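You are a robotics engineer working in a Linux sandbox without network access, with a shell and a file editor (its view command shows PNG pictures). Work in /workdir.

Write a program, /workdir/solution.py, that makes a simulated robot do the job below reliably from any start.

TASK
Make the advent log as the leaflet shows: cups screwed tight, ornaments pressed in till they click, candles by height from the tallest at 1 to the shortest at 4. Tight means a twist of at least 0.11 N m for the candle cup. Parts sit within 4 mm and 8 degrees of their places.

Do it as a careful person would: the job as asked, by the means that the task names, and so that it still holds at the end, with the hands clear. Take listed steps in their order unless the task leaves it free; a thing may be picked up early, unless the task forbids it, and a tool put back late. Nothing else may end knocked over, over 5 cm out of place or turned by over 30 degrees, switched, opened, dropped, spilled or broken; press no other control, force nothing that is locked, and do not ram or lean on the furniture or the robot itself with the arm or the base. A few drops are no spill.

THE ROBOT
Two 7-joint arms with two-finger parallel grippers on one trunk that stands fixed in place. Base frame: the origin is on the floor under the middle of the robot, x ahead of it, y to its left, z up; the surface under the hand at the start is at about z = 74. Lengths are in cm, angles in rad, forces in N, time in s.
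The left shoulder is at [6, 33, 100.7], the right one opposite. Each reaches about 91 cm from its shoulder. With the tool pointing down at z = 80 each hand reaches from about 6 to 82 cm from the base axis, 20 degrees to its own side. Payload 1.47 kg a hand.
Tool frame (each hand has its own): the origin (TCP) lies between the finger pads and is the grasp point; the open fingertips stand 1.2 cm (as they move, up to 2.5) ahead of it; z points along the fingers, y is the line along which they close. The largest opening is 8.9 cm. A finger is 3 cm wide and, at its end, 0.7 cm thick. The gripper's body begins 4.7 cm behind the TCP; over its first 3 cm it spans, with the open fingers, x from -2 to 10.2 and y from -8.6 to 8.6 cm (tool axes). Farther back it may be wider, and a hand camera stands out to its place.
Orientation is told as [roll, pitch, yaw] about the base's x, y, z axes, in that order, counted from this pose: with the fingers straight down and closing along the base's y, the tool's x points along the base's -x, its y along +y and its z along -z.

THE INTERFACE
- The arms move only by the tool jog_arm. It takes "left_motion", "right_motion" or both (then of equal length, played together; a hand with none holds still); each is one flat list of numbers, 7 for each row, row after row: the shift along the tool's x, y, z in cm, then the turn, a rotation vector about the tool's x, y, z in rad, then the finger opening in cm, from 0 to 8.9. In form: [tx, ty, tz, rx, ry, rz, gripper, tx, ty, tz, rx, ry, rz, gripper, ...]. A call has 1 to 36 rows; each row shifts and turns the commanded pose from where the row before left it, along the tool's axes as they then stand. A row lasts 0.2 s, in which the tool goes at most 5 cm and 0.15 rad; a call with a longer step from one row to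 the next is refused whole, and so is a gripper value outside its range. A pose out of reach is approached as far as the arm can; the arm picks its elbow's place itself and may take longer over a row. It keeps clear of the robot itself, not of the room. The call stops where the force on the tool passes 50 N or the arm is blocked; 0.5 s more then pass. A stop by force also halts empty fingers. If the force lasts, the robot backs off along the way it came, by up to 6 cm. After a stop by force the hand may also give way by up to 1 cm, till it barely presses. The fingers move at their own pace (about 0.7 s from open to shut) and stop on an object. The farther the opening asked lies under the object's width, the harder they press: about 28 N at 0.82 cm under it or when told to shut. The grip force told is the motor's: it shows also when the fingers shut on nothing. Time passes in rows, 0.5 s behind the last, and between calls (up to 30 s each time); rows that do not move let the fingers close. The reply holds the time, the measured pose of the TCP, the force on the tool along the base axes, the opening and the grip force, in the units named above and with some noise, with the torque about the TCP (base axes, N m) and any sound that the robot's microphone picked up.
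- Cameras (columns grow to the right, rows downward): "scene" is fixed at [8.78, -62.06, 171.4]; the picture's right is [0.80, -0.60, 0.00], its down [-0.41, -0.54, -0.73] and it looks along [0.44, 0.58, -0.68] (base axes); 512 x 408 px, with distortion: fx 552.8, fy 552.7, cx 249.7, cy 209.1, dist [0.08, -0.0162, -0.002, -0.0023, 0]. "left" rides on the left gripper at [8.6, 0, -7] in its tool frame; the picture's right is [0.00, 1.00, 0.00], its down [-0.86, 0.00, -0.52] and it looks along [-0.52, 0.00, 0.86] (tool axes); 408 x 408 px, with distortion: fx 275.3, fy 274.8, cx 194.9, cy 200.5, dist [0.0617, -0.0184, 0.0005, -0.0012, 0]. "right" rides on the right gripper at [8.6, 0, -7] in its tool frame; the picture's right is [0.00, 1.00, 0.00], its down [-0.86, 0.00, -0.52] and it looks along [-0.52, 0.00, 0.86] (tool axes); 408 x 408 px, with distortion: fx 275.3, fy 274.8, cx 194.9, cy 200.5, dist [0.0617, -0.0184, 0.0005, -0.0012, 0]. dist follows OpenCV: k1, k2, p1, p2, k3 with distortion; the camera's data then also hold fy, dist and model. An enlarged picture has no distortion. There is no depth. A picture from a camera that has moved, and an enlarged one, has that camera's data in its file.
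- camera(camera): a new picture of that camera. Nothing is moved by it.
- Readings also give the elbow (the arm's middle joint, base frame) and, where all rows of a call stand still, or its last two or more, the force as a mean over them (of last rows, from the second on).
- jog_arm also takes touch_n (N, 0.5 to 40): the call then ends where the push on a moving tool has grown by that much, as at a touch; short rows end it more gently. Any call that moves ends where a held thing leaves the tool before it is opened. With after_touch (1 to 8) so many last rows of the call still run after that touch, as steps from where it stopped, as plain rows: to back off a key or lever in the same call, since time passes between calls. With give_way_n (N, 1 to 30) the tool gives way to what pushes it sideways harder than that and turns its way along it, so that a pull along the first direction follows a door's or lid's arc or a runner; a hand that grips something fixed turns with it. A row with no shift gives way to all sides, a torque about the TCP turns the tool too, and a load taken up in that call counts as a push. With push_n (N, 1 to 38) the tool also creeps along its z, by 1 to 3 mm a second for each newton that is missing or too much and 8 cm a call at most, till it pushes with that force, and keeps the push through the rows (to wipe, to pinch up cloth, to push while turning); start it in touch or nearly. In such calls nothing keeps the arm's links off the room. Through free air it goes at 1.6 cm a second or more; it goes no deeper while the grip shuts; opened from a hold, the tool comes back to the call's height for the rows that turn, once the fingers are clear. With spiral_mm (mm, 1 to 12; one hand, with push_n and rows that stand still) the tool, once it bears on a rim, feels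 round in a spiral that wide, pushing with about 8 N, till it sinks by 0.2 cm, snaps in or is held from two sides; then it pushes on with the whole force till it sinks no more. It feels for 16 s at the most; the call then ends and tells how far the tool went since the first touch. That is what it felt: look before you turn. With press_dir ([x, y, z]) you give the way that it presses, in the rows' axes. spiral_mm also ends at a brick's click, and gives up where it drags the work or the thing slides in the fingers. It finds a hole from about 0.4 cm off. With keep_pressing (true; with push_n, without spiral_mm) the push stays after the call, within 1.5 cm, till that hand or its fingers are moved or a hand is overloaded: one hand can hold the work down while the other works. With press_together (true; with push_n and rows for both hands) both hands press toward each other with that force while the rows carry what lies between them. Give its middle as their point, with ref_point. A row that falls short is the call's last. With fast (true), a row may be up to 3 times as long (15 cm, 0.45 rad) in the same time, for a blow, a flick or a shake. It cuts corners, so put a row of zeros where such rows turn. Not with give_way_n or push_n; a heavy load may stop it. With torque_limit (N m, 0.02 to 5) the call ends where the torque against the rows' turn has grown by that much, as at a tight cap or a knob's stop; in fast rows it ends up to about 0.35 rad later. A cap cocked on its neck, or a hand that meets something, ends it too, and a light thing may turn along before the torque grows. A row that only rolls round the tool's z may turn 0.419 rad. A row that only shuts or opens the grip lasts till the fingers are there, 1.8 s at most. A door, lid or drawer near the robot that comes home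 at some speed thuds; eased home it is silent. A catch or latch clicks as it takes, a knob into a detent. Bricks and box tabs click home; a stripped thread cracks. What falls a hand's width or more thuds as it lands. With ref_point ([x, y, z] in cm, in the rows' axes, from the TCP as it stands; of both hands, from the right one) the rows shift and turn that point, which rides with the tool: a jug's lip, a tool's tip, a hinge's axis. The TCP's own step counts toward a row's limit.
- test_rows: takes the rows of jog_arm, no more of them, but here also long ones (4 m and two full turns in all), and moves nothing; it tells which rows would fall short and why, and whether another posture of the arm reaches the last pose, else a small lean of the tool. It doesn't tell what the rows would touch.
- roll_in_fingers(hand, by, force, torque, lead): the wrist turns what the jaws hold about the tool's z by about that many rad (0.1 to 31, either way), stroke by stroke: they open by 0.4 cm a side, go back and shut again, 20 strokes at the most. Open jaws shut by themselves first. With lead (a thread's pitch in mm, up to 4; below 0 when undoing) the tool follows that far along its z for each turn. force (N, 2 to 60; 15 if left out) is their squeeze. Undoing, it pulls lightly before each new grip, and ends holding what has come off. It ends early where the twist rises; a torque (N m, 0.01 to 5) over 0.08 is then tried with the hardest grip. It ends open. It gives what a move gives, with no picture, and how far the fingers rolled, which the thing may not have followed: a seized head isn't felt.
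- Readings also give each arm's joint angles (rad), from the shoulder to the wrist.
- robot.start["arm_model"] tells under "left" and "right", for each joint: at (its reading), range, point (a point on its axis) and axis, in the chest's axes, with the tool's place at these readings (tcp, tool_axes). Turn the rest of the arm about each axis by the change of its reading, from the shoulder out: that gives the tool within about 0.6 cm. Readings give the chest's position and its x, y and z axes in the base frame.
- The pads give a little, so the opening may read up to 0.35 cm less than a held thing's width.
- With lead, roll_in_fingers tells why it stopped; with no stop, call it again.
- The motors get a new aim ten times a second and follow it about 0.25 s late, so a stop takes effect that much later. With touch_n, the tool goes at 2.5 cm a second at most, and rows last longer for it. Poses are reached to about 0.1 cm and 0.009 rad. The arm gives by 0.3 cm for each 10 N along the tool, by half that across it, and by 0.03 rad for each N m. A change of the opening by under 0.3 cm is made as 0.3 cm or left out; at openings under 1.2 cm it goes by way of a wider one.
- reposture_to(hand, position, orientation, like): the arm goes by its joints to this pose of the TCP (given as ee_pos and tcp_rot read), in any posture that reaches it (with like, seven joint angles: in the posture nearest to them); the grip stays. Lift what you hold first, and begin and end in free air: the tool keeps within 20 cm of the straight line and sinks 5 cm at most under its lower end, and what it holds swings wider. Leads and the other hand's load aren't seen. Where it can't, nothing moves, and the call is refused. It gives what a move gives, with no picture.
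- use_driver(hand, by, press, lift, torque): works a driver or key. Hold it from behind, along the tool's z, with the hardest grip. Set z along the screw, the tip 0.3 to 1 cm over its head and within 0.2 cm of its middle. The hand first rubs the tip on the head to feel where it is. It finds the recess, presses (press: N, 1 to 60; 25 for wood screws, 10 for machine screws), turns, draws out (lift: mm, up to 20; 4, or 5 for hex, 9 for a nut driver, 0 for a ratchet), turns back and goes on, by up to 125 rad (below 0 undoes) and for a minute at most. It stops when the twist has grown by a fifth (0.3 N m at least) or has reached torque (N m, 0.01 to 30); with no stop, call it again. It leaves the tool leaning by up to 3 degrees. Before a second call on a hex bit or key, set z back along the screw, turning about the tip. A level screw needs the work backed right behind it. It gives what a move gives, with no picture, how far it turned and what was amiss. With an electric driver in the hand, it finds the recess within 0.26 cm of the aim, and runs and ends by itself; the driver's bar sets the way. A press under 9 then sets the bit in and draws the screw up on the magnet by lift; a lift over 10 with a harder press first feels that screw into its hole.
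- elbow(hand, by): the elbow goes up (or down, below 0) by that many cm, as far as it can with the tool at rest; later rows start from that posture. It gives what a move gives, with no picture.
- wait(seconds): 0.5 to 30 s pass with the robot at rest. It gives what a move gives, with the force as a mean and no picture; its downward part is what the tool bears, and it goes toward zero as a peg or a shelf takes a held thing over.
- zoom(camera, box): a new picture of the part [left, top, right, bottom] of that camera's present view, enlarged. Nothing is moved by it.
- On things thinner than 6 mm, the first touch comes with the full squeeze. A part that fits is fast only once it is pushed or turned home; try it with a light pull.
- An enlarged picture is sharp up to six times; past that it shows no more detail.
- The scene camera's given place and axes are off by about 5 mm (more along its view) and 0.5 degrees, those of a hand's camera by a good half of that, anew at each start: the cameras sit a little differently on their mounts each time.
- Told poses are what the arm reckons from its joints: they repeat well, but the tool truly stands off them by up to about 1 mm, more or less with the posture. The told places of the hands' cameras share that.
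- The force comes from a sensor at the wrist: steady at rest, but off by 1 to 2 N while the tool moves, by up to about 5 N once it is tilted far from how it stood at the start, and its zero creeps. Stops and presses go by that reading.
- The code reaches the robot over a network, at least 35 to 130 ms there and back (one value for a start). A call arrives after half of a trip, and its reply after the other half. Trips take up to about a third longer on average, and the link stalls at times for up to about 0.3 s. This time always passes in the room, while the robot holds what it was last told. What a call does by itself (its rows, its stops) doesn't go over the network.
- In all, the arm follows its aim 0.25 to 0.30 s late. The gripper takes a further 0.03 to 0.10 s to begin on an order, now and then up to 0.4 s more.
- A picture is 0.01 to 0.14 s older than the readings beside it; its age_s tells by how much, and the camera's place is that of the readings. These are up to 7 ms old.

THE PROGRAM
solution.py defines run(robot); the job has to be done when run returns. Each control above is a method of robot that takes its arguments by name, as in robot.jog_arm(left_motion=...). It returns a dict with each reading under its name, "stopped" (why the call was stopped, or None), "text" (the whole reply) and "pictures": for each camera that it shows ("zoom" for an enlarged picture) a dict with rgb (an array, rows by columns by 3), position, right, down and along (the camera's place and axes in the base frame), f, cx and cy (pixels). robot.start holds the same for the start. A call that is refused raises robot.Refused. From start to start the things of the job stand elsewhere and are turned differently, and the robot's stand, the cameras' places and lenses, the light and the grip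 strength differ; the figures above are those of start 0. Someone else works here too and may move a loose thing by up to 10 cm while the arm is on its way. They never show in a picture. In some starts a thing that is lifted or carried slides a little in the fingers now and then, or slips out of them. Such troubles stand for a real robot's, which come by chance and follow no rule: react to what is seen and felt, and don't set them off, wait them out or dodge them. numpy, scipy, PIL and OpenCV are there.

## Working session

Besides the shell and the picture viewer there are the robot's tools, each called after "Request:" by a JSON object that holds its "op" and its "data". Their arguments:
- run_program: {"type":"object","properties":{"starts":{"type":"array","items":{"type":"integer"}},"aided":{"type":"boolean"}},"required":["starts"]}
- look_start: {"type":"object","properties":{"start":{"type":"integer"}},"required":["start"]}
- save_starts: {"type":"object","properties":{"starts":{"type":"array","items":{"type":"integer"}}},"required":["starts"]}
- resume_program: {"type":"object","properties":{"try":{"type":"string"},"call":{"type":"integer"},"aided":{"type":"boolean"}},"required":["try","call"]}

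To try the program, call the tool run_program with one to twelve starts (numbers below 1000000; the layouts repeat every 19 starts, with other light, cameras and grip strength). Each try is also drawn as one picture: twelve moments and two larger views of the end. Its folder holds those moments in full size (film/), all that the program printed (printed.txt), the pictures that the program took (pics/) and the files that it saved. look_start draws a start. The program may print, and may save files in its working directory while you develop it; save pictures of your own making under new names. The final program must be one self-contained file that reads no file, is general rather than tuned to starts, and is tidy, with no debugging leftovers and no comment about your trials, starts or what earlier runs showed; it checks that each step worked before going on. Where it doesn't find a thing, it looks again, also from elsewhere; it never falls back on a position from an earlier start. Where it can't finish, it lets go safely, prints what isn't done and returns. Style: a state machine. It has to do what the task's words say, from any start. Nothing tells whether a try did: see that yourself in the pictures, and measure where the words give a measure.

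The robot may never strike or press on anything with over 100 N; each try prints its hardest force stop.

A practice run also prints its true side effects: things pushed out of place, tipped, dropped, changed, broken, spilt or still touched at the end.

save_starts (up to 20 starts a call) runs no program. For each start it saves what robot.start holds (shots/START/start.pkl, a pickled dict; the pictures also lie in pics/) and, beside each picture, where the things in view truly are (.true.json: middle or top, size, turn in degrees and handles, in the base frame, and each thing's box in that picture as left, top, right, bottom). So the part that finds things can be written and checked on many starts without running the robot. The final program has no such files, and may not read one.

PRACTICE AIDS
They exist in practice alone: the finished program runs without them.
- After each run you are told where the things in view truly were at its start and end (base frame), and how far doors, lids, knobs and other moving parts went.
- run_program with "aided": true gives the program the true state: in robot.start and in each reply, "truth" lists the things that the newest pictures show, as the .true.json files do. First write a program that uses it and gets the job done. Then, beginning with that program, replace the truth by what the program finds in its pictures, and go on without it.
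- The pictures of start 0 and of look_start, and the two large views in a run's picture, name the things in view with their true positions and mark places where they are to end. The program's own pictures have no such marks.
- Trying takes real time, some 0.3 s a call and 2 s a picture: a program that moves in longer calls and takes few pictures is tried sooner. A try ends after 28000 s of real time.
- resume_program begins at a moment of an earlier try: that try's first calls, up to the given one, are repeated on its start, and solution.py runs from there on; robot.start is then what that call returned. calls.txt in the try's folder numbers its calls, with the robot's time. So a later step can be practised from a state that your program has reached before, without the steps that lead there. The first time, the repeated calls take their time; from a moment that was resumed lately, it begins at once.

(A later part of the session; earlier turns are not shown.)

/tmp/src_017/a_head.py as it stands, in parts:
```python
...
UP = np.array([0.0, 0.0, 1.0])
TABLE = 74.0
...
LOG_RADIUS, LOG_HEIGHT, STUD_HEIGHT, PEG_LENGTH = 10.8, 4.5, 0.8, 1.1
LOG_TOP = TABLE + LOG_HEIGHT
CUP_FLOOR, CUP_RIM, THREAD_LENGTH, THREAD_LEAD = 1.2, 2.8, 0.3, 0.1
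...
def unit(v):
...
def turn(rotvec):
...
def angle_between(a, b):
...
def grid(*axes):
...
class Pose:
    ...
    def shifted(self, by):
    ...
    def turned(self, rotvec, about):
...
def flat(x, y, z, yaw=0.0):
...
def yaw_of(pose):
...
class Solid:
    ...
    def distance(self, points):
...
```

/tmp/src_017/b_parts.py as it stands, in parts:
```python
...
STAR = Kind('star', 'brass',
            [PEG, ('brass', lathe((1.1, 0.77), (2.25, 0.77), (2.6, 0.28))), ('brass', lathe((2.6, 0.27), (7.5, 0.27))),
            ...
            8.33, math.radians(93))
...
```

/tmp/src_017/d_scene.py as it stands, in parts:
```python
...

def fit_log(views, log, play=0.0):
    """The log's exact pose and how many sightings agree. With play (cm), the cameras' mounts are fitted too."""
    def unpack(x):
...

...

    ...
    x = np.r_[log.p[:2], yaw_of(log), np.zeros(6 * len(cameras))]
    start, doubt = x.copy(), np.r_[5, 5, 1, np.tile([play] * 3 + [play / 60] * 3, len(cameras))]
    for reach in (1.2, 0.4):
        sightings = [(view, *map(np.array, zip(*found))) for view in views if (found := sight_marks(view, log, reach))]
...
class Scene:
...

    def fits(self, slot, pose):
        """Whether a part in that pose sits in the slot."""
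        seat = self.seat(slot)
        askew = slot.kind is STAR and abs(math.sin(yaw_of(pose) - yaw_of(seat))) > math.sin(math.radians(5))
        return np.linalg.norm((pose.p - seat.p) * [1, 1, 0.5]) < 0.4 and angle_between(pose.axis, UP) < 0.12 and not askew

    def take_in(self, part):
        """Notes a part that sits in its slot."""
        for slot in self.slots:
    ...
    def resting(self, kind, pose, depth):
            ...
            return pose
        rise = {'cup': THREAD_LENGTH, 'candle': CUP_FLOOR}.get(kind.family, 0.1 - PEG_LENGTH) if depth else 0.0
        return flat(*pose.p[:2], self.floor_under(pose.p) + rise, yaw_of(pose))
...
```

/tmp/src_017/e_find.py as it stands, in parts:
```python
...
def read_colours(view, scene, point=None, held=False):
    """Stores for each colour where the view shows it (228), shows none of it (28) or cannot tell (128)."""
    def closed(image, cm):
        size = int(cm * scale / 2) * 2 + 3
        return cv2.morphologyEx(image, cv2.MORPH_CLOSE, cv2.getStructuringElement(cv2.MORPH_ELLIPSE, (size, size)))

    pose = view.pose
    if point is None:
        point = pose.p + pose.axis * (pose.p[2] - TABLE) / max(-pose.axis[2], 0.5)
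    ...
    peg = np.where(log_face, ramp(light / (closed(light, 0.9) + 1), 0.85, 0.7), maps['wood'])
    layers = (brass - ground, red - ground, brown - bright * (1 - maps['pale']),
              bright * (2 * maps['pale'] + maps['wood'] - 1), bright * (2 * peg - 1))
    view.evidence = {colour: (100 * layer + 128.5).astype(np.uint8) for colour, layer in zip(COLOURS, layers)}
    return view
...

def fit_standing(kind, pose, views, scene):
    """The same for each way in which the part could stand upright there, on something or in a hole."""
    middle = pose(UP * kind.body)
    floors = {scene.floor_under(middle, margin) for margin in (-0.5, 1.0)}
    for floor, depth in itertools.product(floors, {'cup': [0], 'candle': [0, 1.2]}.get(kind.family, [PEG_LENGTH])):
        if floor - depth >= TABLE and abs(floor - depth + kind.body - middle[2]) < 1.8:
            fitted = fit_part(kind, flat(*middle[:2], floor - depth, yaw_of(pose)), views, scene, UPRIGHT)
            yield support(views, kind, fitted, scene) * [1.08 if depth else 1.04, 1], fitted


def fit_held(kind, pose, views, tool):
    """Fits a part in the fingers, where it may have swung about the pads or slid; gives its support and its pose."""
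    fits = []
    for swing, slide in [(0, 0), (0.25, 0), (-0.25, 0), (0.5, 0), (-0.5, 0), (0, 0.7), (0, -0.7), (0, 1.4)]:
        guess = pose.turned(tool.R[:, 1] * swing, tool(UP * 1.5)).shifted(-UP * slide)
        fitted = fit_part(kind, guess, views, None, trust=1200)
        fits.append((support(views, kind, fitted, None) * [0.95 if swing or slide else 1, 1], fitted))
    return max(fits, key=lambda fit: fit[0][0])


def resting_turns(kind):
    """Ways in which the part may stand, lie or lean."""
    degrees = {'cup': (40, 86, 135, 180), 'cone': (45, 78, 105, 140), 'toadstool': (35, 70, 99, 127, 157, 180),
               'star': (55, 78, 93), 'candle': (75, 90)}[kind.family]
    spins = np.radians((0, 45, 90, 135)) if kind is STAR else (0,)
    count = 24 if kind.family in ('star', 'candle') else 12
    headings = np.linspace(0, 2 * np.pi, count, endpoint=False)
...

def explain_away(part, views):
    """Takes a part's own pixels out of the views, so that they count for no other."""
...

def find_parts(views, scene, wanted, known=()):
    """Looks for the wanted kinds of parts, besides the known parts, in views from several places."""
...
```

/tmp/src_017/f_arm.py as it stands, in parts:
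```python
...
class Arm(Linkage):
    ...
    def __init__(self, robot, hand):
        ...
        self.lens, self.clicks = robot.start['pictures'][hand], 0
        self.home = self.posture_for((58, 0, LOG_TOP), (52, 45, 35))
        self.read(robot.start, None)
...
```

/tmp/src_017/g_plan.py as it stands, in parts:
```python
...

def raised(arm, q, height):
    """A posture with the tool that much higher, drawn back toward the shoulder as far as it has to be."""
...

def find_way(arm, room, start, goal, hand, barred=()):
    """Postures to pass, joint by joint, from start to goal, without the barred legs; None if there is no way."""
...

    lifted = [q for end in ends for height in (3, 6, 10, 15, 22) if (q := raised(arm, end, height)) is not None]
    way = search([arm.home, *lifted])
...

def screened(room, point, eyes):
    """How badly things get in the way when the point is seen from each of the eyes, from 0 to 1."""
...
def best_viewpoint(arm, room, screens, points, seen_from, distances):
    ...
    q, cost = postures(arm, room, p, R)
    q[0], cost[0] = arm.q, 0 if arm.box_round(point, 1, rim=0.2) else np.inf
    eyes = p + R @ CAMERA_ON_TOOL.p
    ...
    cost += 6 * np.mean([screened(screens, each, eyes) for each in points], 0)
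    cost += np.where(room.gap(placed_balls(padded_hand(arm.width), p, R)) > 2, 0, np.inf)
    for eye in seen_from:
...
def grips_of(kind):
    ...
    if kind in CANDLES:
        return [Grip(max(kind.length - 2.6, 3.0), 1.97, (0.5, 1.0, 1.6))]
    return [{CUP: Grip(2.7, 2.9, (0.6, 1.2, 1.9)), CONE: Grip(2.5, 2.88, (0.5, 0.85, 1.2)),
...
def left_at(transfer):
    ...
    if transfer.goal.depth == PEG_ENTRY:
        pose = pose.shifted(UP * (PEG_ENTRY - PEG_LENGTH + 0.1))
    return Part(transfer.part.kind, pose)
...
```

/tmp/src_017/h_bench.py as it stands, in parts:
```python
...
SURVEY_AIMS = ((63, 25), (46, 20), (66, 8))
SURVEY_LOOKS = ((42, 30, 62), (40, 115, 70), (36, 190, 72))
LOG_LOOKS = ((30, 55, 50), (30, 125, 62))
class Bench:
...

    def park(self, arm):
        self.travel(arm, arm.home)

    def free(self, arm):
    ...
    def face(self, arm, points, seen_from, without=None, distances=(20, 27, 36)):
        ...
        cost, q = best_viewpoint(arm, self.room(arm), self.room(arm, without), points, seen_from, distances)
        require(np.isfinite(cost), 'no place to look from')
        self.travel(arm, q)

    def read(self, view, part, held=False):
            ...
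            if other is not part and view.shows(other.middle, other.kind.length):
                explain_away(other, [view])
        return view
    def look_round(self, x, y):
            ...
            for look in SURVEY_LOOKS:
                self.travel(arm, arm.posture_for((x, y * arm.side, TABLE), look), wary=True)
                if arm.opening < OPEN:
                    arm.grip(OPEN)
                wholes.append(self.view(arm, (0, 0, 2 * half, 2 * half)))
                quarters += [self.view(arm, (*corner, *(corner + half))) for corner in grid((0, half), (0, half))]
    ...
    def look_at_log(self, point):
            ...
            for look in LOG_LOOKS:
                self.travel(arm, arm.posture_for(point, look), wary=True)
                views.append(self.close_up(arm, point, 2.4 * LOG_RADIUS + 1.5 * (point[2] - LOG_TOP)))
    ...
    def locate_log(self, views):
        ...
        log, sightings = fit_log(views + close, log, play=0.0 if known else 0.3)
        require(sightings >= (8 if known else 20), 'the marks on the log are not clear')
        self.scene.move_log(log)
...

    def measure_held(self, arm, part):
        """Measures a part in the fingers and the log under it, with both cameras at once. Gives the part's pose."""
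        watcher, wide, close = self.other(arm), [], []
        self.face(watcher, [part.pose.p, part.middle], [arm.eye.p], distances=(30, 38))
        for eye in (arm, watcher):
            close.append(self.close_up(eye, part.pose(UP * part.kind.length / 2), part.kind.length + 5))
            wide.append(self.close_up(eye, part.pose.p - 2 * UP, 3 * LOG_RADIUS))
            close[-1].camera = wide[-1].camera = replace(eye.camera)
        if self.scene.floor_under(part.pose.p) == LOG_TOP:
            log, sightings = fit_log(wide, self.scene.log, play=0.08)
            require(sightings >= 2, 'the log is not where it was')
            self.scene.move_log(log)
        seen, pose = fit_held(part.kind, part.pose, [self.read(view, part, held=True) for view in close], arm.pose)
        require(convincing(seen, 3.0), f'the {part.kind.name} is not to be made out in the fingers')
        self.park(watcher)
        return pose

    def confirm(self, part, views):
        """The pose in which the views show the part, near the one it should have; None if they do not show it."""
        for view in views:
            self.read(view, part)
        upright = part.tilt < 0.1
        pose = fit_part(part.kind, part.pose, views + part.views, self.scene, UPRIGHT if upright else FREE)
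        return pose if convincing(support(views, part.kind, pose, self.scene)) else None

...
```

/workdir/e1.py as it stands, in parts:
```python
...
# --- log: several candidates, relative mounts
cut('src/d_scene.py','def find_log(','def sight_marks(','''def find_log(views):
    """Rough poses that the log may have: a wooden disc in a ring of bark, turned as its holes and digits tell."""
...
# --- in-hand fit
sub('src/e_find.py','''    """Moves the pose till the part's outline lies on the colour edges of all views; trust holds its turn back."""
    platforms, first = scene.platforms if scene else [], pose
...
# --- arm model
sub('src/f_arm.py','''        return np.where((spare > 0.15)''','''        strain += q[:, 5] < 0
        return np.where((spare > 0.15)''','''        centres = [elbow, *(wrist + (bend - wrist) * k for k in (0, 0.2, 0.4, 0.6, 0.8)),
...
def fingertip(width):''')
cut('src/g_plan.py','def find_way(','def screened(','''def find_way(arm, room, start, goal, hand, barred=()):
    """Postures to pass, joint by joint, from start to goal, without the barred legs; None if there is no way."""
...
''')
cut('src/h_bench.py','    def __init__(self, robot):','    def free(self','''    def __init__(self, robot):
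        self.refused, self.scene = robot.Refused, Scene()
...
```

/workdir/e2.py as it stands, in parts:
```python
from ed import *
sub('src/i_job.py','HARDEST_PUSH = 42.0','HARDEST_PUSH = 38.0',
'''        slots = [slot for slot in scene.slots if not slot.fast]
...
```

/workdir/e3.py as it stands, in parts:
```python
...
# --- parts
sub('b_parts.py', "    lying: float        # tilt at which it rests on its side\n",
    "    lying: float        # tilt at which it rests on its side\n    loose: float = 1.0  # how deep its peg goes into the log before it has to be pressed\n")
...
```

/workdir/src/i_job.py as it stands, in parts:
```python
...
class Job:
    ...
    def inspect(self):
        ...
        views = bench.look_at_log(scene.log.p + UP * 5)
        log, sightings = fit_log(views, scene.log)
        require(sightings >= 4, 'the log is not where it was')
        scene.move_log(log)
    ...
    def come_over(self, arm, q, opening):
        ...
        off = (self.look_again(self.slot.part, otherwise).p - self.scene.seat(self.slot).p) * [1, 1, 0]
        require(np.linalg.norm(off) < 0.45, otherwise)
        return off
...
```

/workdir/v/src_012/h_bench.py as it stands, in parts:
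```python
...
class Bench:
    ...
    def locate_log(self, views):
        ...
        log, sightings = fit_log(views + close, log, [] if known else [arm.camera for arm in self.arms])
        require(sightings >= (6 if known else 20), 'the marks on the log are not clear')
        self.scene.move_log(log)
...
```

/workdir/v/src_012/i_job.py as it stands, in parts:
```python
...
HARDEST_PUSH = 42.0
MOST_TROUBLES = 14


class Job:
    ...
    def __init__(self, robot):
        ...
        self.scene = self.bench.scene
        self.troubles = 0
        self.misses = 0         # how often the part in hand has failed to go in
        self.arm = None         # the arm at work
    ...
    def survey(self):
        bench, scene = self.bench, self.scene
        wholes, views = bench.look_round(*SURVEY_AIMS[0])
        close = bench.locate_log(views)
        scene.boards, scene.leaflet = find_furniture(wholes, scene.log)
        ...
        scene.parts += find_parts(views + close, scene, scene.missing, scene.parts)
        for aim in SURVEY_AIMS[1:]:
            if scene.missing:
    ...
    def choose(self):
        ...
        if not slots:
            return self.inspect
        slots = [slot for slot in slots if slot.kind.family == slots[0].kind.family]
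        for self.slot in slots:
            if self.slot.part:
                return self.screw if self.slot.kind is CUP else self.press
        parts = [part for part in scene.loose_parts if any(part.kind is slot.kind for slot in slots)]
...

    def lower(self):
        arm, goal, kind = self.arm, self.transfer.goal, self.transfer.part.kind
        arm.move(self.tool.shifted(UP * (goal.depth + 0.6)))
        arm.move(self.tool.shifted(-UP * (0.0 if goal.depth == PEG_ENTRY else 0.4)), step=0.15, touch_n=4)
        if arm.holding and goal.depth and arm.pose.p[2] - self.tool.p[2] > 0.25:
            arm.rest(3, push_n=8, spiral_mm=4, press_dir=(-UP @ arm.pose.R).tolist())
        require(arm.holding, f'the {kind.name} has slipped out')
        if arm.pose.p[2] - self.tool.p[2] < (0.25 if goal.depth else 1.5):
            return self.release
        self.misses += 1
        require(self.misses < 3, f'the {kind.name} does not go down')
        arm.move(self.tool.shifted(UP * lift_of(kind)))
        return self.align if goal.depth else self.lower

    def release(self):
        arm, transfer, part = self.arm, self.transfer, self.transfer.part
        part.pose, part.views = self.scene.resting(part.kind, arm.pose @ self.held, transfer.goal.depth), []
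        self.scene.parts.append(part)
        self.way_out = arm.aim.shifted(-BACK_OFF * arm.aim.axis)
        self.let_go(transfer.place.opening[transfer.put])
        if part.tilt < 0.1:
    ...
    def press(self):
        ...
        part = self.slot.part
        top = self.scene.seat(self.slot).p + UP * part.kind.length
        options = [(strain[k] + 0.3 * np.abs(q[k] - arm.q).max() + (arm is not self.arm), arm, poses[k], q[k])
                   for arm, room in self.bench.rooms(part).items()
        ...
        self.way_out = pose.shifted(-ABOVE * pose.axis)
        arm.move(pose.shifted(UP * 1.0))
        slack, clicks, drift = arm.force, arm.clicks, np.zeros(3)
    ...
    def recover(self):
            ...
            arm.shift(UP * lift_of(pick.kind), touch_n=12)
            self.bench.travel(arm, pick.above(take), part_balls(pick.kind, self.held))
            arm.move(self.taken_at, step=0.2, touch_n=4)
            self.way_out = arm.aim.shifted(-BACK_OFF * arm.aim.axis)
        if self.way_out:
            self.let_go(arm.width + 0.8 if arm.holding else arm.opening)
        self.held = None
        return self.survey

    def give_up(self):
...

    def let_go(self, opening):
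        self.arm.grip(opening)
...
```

```bash
cd /workdir && sed -i "s#sub('b_parts.py'#sub('src/b_parts.py'#" e3.py && cat >> e3.py <<'EOF'
sub('src/g_plan.py', "max(kind.length - 2.6, 3.0)", "max(kind.length - 3.1, 3.0)")

# --- scene
sub('src/d_scene.py',
    '''def fit_log(views, log, play=0.0):
    """The log's exact pose and how many sightings agree. With play (cm), the cameras' mounts are fitted too."""''',
    '''def fit_log(views, log, off=1.2, play=0.0):
    """The log's exact pose, off the given one by that much at most, and how many sightings agree.

    With play, the cameras' mounts are fitted too, as ones that may be off by that much."""''',
    "np.r_[5, 5, 1, np.tile(", "np.r_[off / 3, off / 3, off / 30, np.tile(",
    "for reach in (1.2, 0.4):", "for reach in (off, 0.4):")
cut('src/d_scene.py', "    def fits(self, slot, pose):", "    def take_in", '''    def fits(self, slot, pose):
        """Whether a part in that pose sits in the slot."""
        seat = self.seat(slot)
        askew = slot.kind is STAR and abs(math.sin(yaw_of(pose) - yaw_of(seat))) > math.sin(math.radians(5))
        near = np.linalg.norm((pose.p - seat.p)[:2]) < 0.7 and abs(pose.p[2] - seat.p[2]) < 0.8
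        return near and angle_between(pose.axis, UP) < 0.12 and not askew

''')
sub('src/d_scene.py', "get(kind.family, 0.1 - PEG_LENGTH) if depth", "get(kind.family, -kind.loose) if depth")

# --- finding
sub('src/e_find.py',
    '''    """Stores for each colour where the view shows it (228), shows none of it (28) or cannot tell (128)."""''',
    '''    """Stores for each colour where the view shows it (228), shows none of it (28) or cannot tell (128).

    In a view of the part at one point the other parts are known, so their colours count as ground."""''',
    "    pose = view.pose\n    if point is None:", "    pose, known = view.pose, point is not None\n    if point is None:",
    "    layers = (brass - ground, red - ground, brown - bright * (1 - maps['pale']),\n",
    "    layers = (brass - ground - known * red, red - ground - known * brass,\n              brown - bright * (1 - maps['pale']) - known * np.maximum(brass, red),\n",
    "(100 * layer + 128.5).astype(np.uint8) for colour, layer in zip(COLOURS, layers)}",
    "(100 * np.clip(layer, -1, 1) + 128.5).astype(np.uint8)\n                     for colour, layer in zip(COLOURS, layers)}")
cut('src/e_find.py', "def fit_standing(", "def resting_turns", '''def fit_standing(kind, pose, views, scene):
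    """The same for each way in which the part could stand upright there, on something or in a hole."""
    middle = pose(UP * kind.body)
    floors = {scene.floor_under(middle, margin) for margin in (-0.5, 1.0)}
    depths = {'cup': [0], 'candle': [0, CUP_FLOOR]}.get(kind.family, [PEG_LENGTH, kind.loose])
    for floor, depth in itertools.product(floors, depths):
        foot = floor + depth if kind in CANDLES and floor == LOG_TOP else floor - depth
        if foot >= TABLE and abs(foot + kind.body - middle[2]) < 1.8:
            fitted = fit_part(kind, flat(*middle[:2], foot, yaw_of(pose)), views, scene, UPRIGHT)
            yield support(views, kind, fitted, scene) * [1.08 if depth else 1.04, 1], fitted


def fit_held(kind, pose, views, tool):
    """Fits a part in the fingers, where it may have turned between the pads or slid; gives its support and pose."""
    pivot, across, normal = tool(UP * 1.5), tool.R[:, 0], tool.R[:, 1]
    guesses = [pose.turned(normal * swing, pivot) for swing in (0.25, -0.25, 0.5, -0.5)]
    guesses += [pose.turned(across * roll, pivot) for roll in (0.3, -0.3)]
    guesses += [pose.shifted(-UP * slide) for slide in (0.7, -0.7, 1.4)]
    fits = []
    for guess in [pose, *guesses]:
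        fitted = fit_part(kind, guess, views, None, trust=1200)
        fits.append((support(views, kind, fitted, None) * [1 if guess is pose else 0.95, 1], fitted))
    return max(fits, key=lambda fit: fit[0][0])


''')
cut('src/e_find.py', "def explain_away(", "def find_parts", '''def explain_away(part, views, hides=True):
    """Takes a part's own pixels out of the views, so that they count for no other, nor against one that it hides."""
    for view in views:
        mask = view.blank()
        for _, corners in part.kind.pieces:
            view.paint(mask, part.pose(corners), grow=1)
        for colour, image in view.evidence.items():
            image[(mask > 0) & np.where(image < 128, hides, colour in (part.kind.colour, 'brown'))] = 128


def may_hide(other, part, eye):
    points = part.pose(np.outer(np.linspace(0, part.kind.length, 5), UP))
    lines = points + unit(eye - points) * np.arange(0, 25, 0.7)[:, None, None]
    return min(solid.distance(lines).min() for solid in other.solids) < 1.4


''')

# --- arm
sub('src/f_arm.py', "self.posture_for((58, 0, LOG_TOP), (52, 45, 35))", "self.posture_for((66, 22 * self.side, LOG_TOP), (52, 20, 35))")

# --- plan
cut('src/g_plan.py', "def raised(", "def find_way", '''def shifted_postures(arm, q, shifts):
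    """The postures with the tool shifted in these ways, and which of them the arm can take."""
    pose = arm.tool_at(q)
    options, reached = arm.inverse(pose.p + shifts, np.tile(pose.R, (len(shifts), 1, 1)), q)
    inside = np.all((options > arm.limits[:, 0] + 0.02) & (options < arm.limits[:, 1] - 0.02), 1)
    return options, reached & inside & (options[:, 3] > 0.6)


def raised(arm, q, height):
    """A posture with the tool that much higher, drawn back toward the shoulder as far as it has to be."""
    back = unit((arm.shoulder - arm.tool_at(q).p) * [1, 1, 0])
    options, possible = shifted_postures(arm, q, UP * height + np.outer([0, 2, 4, 7, 10, 14], back))
    return options[possible][:1]


''')
cut('src/g_plan.py', "    lifted = [q for end in ends", "def screened", '''    lifted = [q for end in ends for height in (3, 6, 10, 15, 22) for q in raised(arm, end, height)]
    way = search([arm.home, *lifted])
    if way is None:
        high = [arm.home, *(q - np.eye(7)[1] * rise for q in ends for rise in (0.25, 0.5)), *lifted[2::2]]
        mixed = [np.where(joints, a, b) for a, b in itertools.permutations(high, 2)
                 for joints in (np.arange(7) == 0, np.arange(7) == 6)]
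        aside = [shifted_postures(arm, end, grid((-9, 0, 9), (-13, 0, 13), (5, 15))) for end in ends]
        way = search([*lifted, *high, *mixed, *(q for options, possible in aside for q in options[possible])])
    return way


''')
sub('src/g_plan.py', "arm.box_round(point, 1, rim=0.2)", "arm.box_round(point, 1, rim=0.3)",
    "placed_balls(padded_hand(arm.width), p, R)) > 2", "placed_balls(padded_hand(OPEN), p, R)) > 2",
    "pose = pose.shifted(UP * (PEG_ENTRY - PEG_LENGTH + 0.1))", "pose = pose.shifted(UP * (PEG_ENTRY - transfer.part.kind.loose))")

# --- bench
sub('src/h_bench.py',
    '''    def park(self, arm):
        self.travel(arm, arm.home)
''', '''    def look_from(self, arm, q, wary=False):
        """Goes to a posture in the open, and takes the fingers out of the camera's view."""
        self.travel(arm, q, wary=wary)
        if arm.opening < OPEN:
            arm.grip(OPEN)

    def park(self, arm):
        self.travel(arm, arm.home)
''',
    "'no place to look from')\n        self.travel(arm, q)", "'no place to look from')\n        self.look_from(arm, q)",
    "explain_away(other, [view])", "explain_away(other, [view], may_hide(other, part, view.pose.p))",
    '''                self.travel(arm, arm.posture_for((x, y * arm.side, TABLE), look), wary=True)
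                if arm.opening < OPEN:
                    arm.grip(OPEN)
''', '''                self.look_from(arm, arm.posture_for((x, y * arm.side, TABLE), look), wary=True)
''',
    "self.travel(arm, arm.posture_for(point, look), wary=True)", "self.look_from(arm, arm.posture_for(point, look), wary=True)",
    "sightings >= (8 if known else 20)", "sightings >= (6 if known else 20)")
cut('src/h_bench.py', "    def measure_held(", "    def confirm", '''    def measure_held(self, arm, part):
        """Measures a part in the fingers and the log under it, with the cameras of both hands; gives its pose."""
        watcher, wide, close = self.other(arm), [], []
        over_log = self.scene.floor_under(part.pose.p) == LOG_TOP
        for eye in (arm, *[watcher] * 4):
            if eye is watcher:
                self.face(watcher, [part.pose.p, part.pose(1.2 * UP), part.middle], [view.pose.p for view in close],
                          distances=(30, 38))
            close.append(self.close_up(eye, part.pose(UP * part.kind.length / 2), part.kind.length + 5))
            wide.append(self.close_up(eye, part.pose.p - 2 * UP, 3 * LOG_RADIUS))
            close[-1].camera = wide[-1].camera = replace(eye.camera)
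            self.read(close[-1], part, held=True)
            if len(close) > 2:
                log, sightings = fit_log(wide, self.scene.log, 0.5, 0.08) if over_log else (self.scene.log, np.inf)
                seen, pose = fit_held(part.kind, part.pose, close, arm.pose)
                if sightings > 2 and convincing(seen, 3.0):
                    break
        require(sightings >= 2, 'the log is not where it was')
        require(convincing(seen, 3.0, share=0.4), f'the {part.kind.name} is not to be made out in the fingers')
        self.scene.move_log(log)
        self.park(watcher)
        return pose

''')

# --- job
sub('src/i_job.py', "MOST_TROUBLES = 14\n", "MOST_TROUBLES, MOST_ROUNDS = 16, 90\n",
    "        self.troubles = 0\n", "        self.troubles = self.rounds = self.surveys = 0\n",
    '''        wholes, views = bench.look_round(*SURVEY_AIMS[0])
''', '''        aims = np.array(SURVEY_AIMS) + SURVEY_SHIFTS[self.surveys % len(SURVEY_SHIFTS)]
        self.surveys += 1
        wholes, views = bench.look_round(*aims[0])
''', "for aim in SURVEY_AIMS[1:]:", "for aim in aims[1:]:",
    '''            return self.inspect
        slots = [slot for slot in slots if slot.kind.family''', '''            return self.inspect
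        self.rounds += 1
        if self.rounds > MOST_ROUNDS:
            return self.give_up
        slots = [slot for slot in slots if slot.kind.family''')
sub('src/h_bench.py', "SURVEY_LOOKS = ", "SURVEY_SHIFTS = ((0, 0), (-4, -4), (2, -7), (-7, 2))\nSURVEY_LOOKS = ")
cut('src/i_job.py', "    def lower(self):", "    def release", '''    def lower(self):
        """Sets the part down. Where it meets the rim of its hole, stud or cup, it is tried a little to each side."""
        arm, goal, kind, clicks = self.arm, self.transfer.goal, self.transfer.part.kind, self.arm.clicks
        sides = (0.2 + 0.12 * self.misses) * turn(np.outer(SPINS[2 * self.misses % 4::4], UP))[:, :, 0]
        for side in [np.zeros(3), *sides]:
            tool = self.tool.shifted(side)
            arm.move(tool.shifted(UP * (goal.depth + 0.5)), step=1.0)
            down = self.ease_in(tool) if goal.depth else self.set_down(tool)
            require(arm.holding, f'the {kind.name} has slipped out')
            if down:
                if goal.slot:
                    goal.slot.fast = arm.clicks > clicks
                return self.release
            arm.shift(UP * (tool.p[2] + goal.depth + 0.5 - arm.aim.p[2]), step=0.5)
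        self.misses += 1
        require(self.misses < 3, f'the {kind.name} does not go down')
        arm.shift(UP * (lift_of(kind) - goal.depth - 0.5), step=1.0)
        return self.align if goal.depth else self.lower

''')
sub('src/i_job.py', '''        self.scene.parts.append(part)
        self.way_out = arm.aim.shifted(-BACK_OFF''', '''        if transfer.goal.slot and transfer.goal.slot.fast:
            part.pose = part.pose.shifted(UP * (part.kind.loose - PEG_LENGTH))
            transfer.goal.slot.part = part
        self.scene.parts.append(part)
        self.way_out = arm.aim.shifted(-BACK_OFF''',
    "        top = self.scene.seat(self.slot).p + UP * part.kind.length\n",
    "        top = self.scene.seat(self.slot).p + UP * part.kind.length\n",
    "arm.move(pose.shifted(UP * 1.0))", "arm.move(pose.shifted(UP * (PEG_LENGTH - part.kind.loose + 0.8)))",
    "require(np.linalg.norm(off) < 0.45, otherwise)", "require(np.linalg.norm(off) < 0.85, otherwise)",
    "fit_log(views, scene.log)\n        require(sightings >= 4,", "fit_log(views, scene.log, 0.6)\n        require(sightings >= 3,")
cut('src/i_job.py', "            self.bench.travel(arm, pick.above(take), part_balls", "            self.way_out = arm.aim.shifted(-BACK_OFF * arm.aim.axis)\n        if self.way_out", '''            try:
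                self.bench.travel(arm, pick.above(take), part_balls(pick.kind, self.held))
                arm.move(self.taken_at.shifted(UP * 1.8), step=0.5, touch_n=4)
                self.ease_in(self.taken_at)
            except Trouble as trouble:
                print(f'recover: {trouble}')
                arm.shift(UP * (TABLE + 2 - arm.aim.p[2]), step=0.4, touch_n=4)
''')
sub('src/i_job.py', "    def let_go(self, opening):", '''    def set_down(self, tool):
        self.arm.move(tool.shifted(-0.4 * UP), step=0.15, touch_n=3)
        return self.arm.pose.p[2] - tool.p[2] < 1.5

    def ease_in(self, tool):
        """Lowers what is held to that pose, giving way sideways, and pushes the harder the farther it has sunk."""
        arm, clicks = self.arm, self.arm.clicks
        arm.rest(3)
        slack = arm.force
        arm.move(tool, step=0.15, touch_n=2.5)
        touched = arm.pose.p[2]
        for _ in range(25):
            load, sunk = arm.force - slack, touched - arm.pose.p[2]
            if arm.pose.p[2] - tool.p[2] < 0.06 or load[2] > min(7.5 + 10 * sunk, 12) or arm.clicks > clicks:
                break
            if not arm.shift(0.04 * load * [1, 1, 0] - 0.12 * UP):
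                break
        down = arm.pose.p[2] - tool.p[2] < 0.25 or arm.clicks > clicks
        if (arm.force - slack)[2] > 2:
            arm.move(arm.pose)
        return down

    def let_go(self, opening):''')
EOF
python3 e3.py && ./build.sh dev && python3 - <<'EOF'
from dlib import *
sc=load_scene(sorted(glob.glob('runs/017_start18/scene_*'))[-1]); b=bench_at(18,sc)
for a in b.arms: print(a.home,a.pose.p, a.balls[:,:3].max(0), a.balls[:,:3].min(0), posture_gaps(a,b.room(a),a.home[None],padded_hand(OPEN)))
EOF
python3 t26.py 2>&1 | tail -3
```

```text
2251 solution.py
[-0.123 -0.964  0.     2.654  0.209  1.088  2.606] [ 36.021  32.912 105.385] [ 39.522  41.098 130.096] [-14.927  26.627 103.694] [3.]
[-0.125 -0.966  0.     2.654  0.209  1.089  2.605] [ 36.021 -32.912 105.385] [ 39.522 -26.627 130.096] [-14.924 -41.098 103.694] [3.]
    raise ValueError('all input arrays must have the same shape')
ValueError: all input arrays must have the same shape
```

```bash
cd /workdir && ls && wc -l src/* && cat build.sh && cat dbg.py
```

```text
__pycache__
build.sh
dbg.py
dev.py
devlib.py
dlib.py
ds.py
e1.py
e2.py
e3.py
ed.py
exp.py
kin.py
lg.sh
lw.py
mont.py
pics
runs
shots
solution.py
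src
start0
sv.py
t1.py
t10.py
t11.py
t12.py
t13.py
t14.py
t15.py
t16.py
t17.py
t18.py
t19.py
t2.py
t20.py
t21.py
t22.py
t23.py
t24.py
t25.py
t26.py
t3.py
t4.py
t5.py
t6.py
t7.py
t8.py
t9.py
v
x1.py
x2.py
x3.py
   138 src/a_head.py
    87 src/b_parts.py
   102 src/c_view.py
   287 src/d_scene.py
   327 src/e_find.py
   224 src/f_arm.py
   453 src/g_plan.py
   169 src/h_bench.py
   360 src/i_job.py
  2147 total
#!/bin/sh
cd /workdir; cat src/*.py > solution.py
[ "$1" = dev ] && cat dbg.py $2 >> solution.py
python3 -m py_compile solution.py && wc -l solution.py


# ======================= DEV ONLY =======================
import time as _time, pickle as _pk, traceback as _tb
np.set_printoptions(precision=2, suppress=True, linewidth=200)
_LOG = open('dbg.txt', 'w')
def D(*a):
    print(*a, file=_LOG); _LOG.flush()
_S = {'t': 0, 'truth': {}, 'n': 0, 'calls': 0, 'job': None}
_TN = {'cup': 'candle cup', 'cone': 'frosted cone', 'toadstool': 'wooden toadstool', 'star': 'star pick'}
def _err(kind, pose):
    T = [t for t in _S.get('last') or [] if t['name'] == _TN.get(kind.name, kind.name)]
    c = pose(UP * kind.length / 2)
    if not T: return 'c %s tilt %.1f' % (c, np.degrees(angle_between(pose.axis, UP)))
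    t = min(T, key=lambda t: np.linalg.norm(c - t['centre']))
    return 'c %s err %s tilt %.1f true %s' % (c, c - t['centre'], np.degrees(angle_between(pose.axis, UP)), t.get('tilt'))
def _draw(tag, views, kind, poses):
    ims = []
    for v in views:
        im = np.ascontiguousarray(v.rgb[..., ::-1])
        for pose, col in zip(poses, ((255, 128, 0), (0, 255, 0))):
            if pose is None: continue
            for _, P, _ in outline(v, visible_pieces(kind, pose, None)):
                for u in v.project(P): cv2.circle(im, (int(np.clip(u[0], -99, 999) * 16), int(np.clip(u[1], -99, 999) * 16)), 20, col, -1, cv2.LINE_AA, 4)
        ims.append(cv2.resize(im, (360, 360), interpolation=cv2.INTER_AREA))
    _S['n'] += 1
    sc = _S['job'].scene
    _pk.dump(dict(kind=kind.name, poses=[q and (q.p, q.R) for q in poses], truth=_S.get('last'), scene=_pack(sc), views=[_pv(v) for v in views], tools=[(a.pose.p, a.pose.R) for a in _S['job'].bench.arms]), open('d%03d.pkl' % _S['n'], 'wb'))
    cv2.imwrite('d%03d_%s_%s.jpg' % (_S['n'], tag, kind.name.replace(' ', '')), np.hstack(ims))
    return _S['n']
def _pv(v): return (v.call, v.camera.white, v.camera.mount.p, v.camera.mount.R, v.robot_balls.astype(np.float32), dict(position=v.told.p, right=v.told.R[:, 0], down=v.told.R[:, 1], along=v.told.R[:, 2], f=v.f, cx=v.centre[0], cy=v.centre[1], rgb=cv2.imencode('.png', v.rgb)[1]))
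def _pack(sc): return ((sc.log.p, sc.log.R), [(b.p, b.R) for b in sc.boards], (sc.leaflet.p, sc.leaflet.R), [(p.kind.name, p.pose.p, p.pose.R) for p in sc.parts])
_vinit = View.__init__
def _vi(self, *a): _vinit(self, *a); self.call = _S['calls']
View.__init__ = _vi
class _Spy:
    def __init__(s, robot): s.r = robot; s.start = robot.start; s.Refused = robot.Refused
    def __getattr__(s, name):
        def call(**k):
            try: r = getattr(s.r, name)(**k); _S['calls'] += 1
            except s.Refused as e:
                D('  REFUSED', name, k.get('hand'), np.array(k.get('like', [])), str(e)[:150]); raise
            if r.get('truth'): _S['last'] = r['truth']
            if name != 'zoom':
                _S['t'] = r['time']; h = k.get('hand') or ('left' if 'left_motion' in k else 'right')
                o = {a: b for a, b in k.items() if a not in ('left_motion', 'right_motion', 'hand', 'like', 'position', 'orientation', 'press_dir', 'ref_point')}
                ex = [l for l in r['text'].split('\n') if l.startswith('heard') or 'went since' in l]
                D('      #%d %.0f %s %s' % (_S['calls'], r['time'], name[:3], h[0]), o or '', r[h + '_ee_pos'], np.degrees(r[h + '_tcp_rot']).round(), 'F', r[h + '_wrist_force'], 'Tz', r[h + '_ft_torque'][2], 'w', r[h + '_width'], ('q', np.array(r[h + '_joint angles'])) if name[:3] == 'rep' else '', (r['stopped'] or '').split(';')[0].replace('the force on the tool changed by as much as was asked', 'TOUCH').replace('the torque grew by the amount asked', 'TORQUE').replace(' hand)', ')'), ex or '')
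            return r
        return call
def _wrap_state(name):
    f = getattr(Job, name)
    @functools.wraps(f)
    def g(self):
        D('%s t=%.0f cpu=%.0f' % (name.upper(), _S['t'], _time.process_time()))
        try: nxt = f(self)
        except Exception as e:
            D('  !!', name, repr(e))
            if not isinstance(e, (Trouble, self.refused)): D(_tb.format_exc())
            raise
        sc = self.scene
        if name == 'survey':
            D('  log', sc.log.p, np.degrees(yaw_of(sc.log)).round(1), 'boards', len(sc.boards), 'leaflet', sc.leaflet.p, 'parts', len(sc.parts), [(a.camera.mount.p, rotvec_of(a.camera.mount.R) * 57) for a in self.bench.arms])
            for p in sc.parts: D('   ', p.kind.name, p.middle, round(np.degrees(p.tilt)))
        if name in ('survey', 'choose'):
            _pk.dump(_pack(sc), open('scene_%04d.pkl' % _S['t'], 'wb'))
        if name == 'choose' and nxt.__name__ == 'approach':
            b = self.transfer; H = b.pick.holds; gl = b.goal; p = b.part
            D('  PLAN', p.kind.name, p.middle.round(), round(np.degrees(p.tilt)), b.pick.arm.hand, '->', 'SLOT' if gl.slot else 'hole' if gl.depth else 'up' if gl.pose.axis[2] > .9 else 'lie', gl.pose.p.round(1), 'lean', round(np.degrees(H.lean[b.take[0]])), 'w', H.width[b.take[0]], 'hold', H.p[b.take[0], 0], 'cost %.1f = %.1f %.1f %.1f' % (b.cost, H.cost[b.take], b.pick.cost[b.take], b.place.cost[b.put]))
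        if STOP(self, name, nxt): return None
        return nxt
    setattr(Job, name, g)
for _n in ('survey', 'choose', 'approach', 'grasp', 'carry', 'align', 'lower', 'release', 'screw', 'press', 'nudge', 'inspect', 'recover', 'give_up', 'finish'):
    if hasattr(Job, _n): _wrap_state(_n)
_confirm, _examine, _fit_held, _fit_log, _find_parts = Bench.confirm, Bench.examine, fit_held, fit_log, find_parts
def _c(self, part, views):
    pose = _confirm(self, part, views)
    n = _draw('confirm', views, part.kind, [part.pose, pose])
    D('  confirm d%d' % n, part.kind.name, *(('moved', pose.p - part.pose.p, _err(part.kind, pose), support(views, part.kind, pose, self.scene)) if pose else ('NONE', support(views, part.kind, part.pose, self.scene))))
    return pose
def _e(self, part):
    old = part.pose
    _examine(self, part)
    D('  examine d%d' % _draw('examine', part.views, part.kind, [old, part.pose]), part.kind.name, _err(part.kind, part.pose), support(part.views, part.kind, part.pose, self.scene))
def fit_held(kind, pose, views, tool):
    seen, new = _fit_held(kind, pose, views, tool)
    D('  inhand d%d' % _draw('inhand', views, kind, [pose, new]), kind.name, 'foot moved', new.p - pose.p, 'axis', np.degrees(new.axis[:2]), 'yaw %.1f' % np.degrees(yaw_of(new) - yaw_of(pose)), _err(kind, new), seen)
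    return seen, new
def fit_log(views, log, **k):
    new, n = _fit_log(views, log, **k)
    D('  log n', n, 'moved', new.p - log.p, '%.2f' % np.degrees(yaw_of(new) - yaw_of(log)))
    return new, n
_look = Bench.look_round
def _l(self, *a):
    w, q = _look(self, *a); _S['wholes'] = w; return w, q
Bench.look_round = _l
def find_parts(views, scene, wanted, known=()):
    _pk.dump(dict(scene=_pack(scene), views=[_pv(v) for v in views], wholes=[_pv(v) for v in _S['wholes']], wanted=[k.name for k in wanted]), open('survey_%04d.pkl' % _S['t'], 'wb'))
    return _find_parts(views, scene, wanted, known)
Bench.confirm, Bench.examine = _c, _e
def STOP(job, name, nxt): return job.troubles >= 6
def run(robot):
    _S['job'] = Job(_Spy(robot)); _S['job'].run()
    print('t %.0f cpu %.0f' % (_S['t'], _time.process_time()))
```

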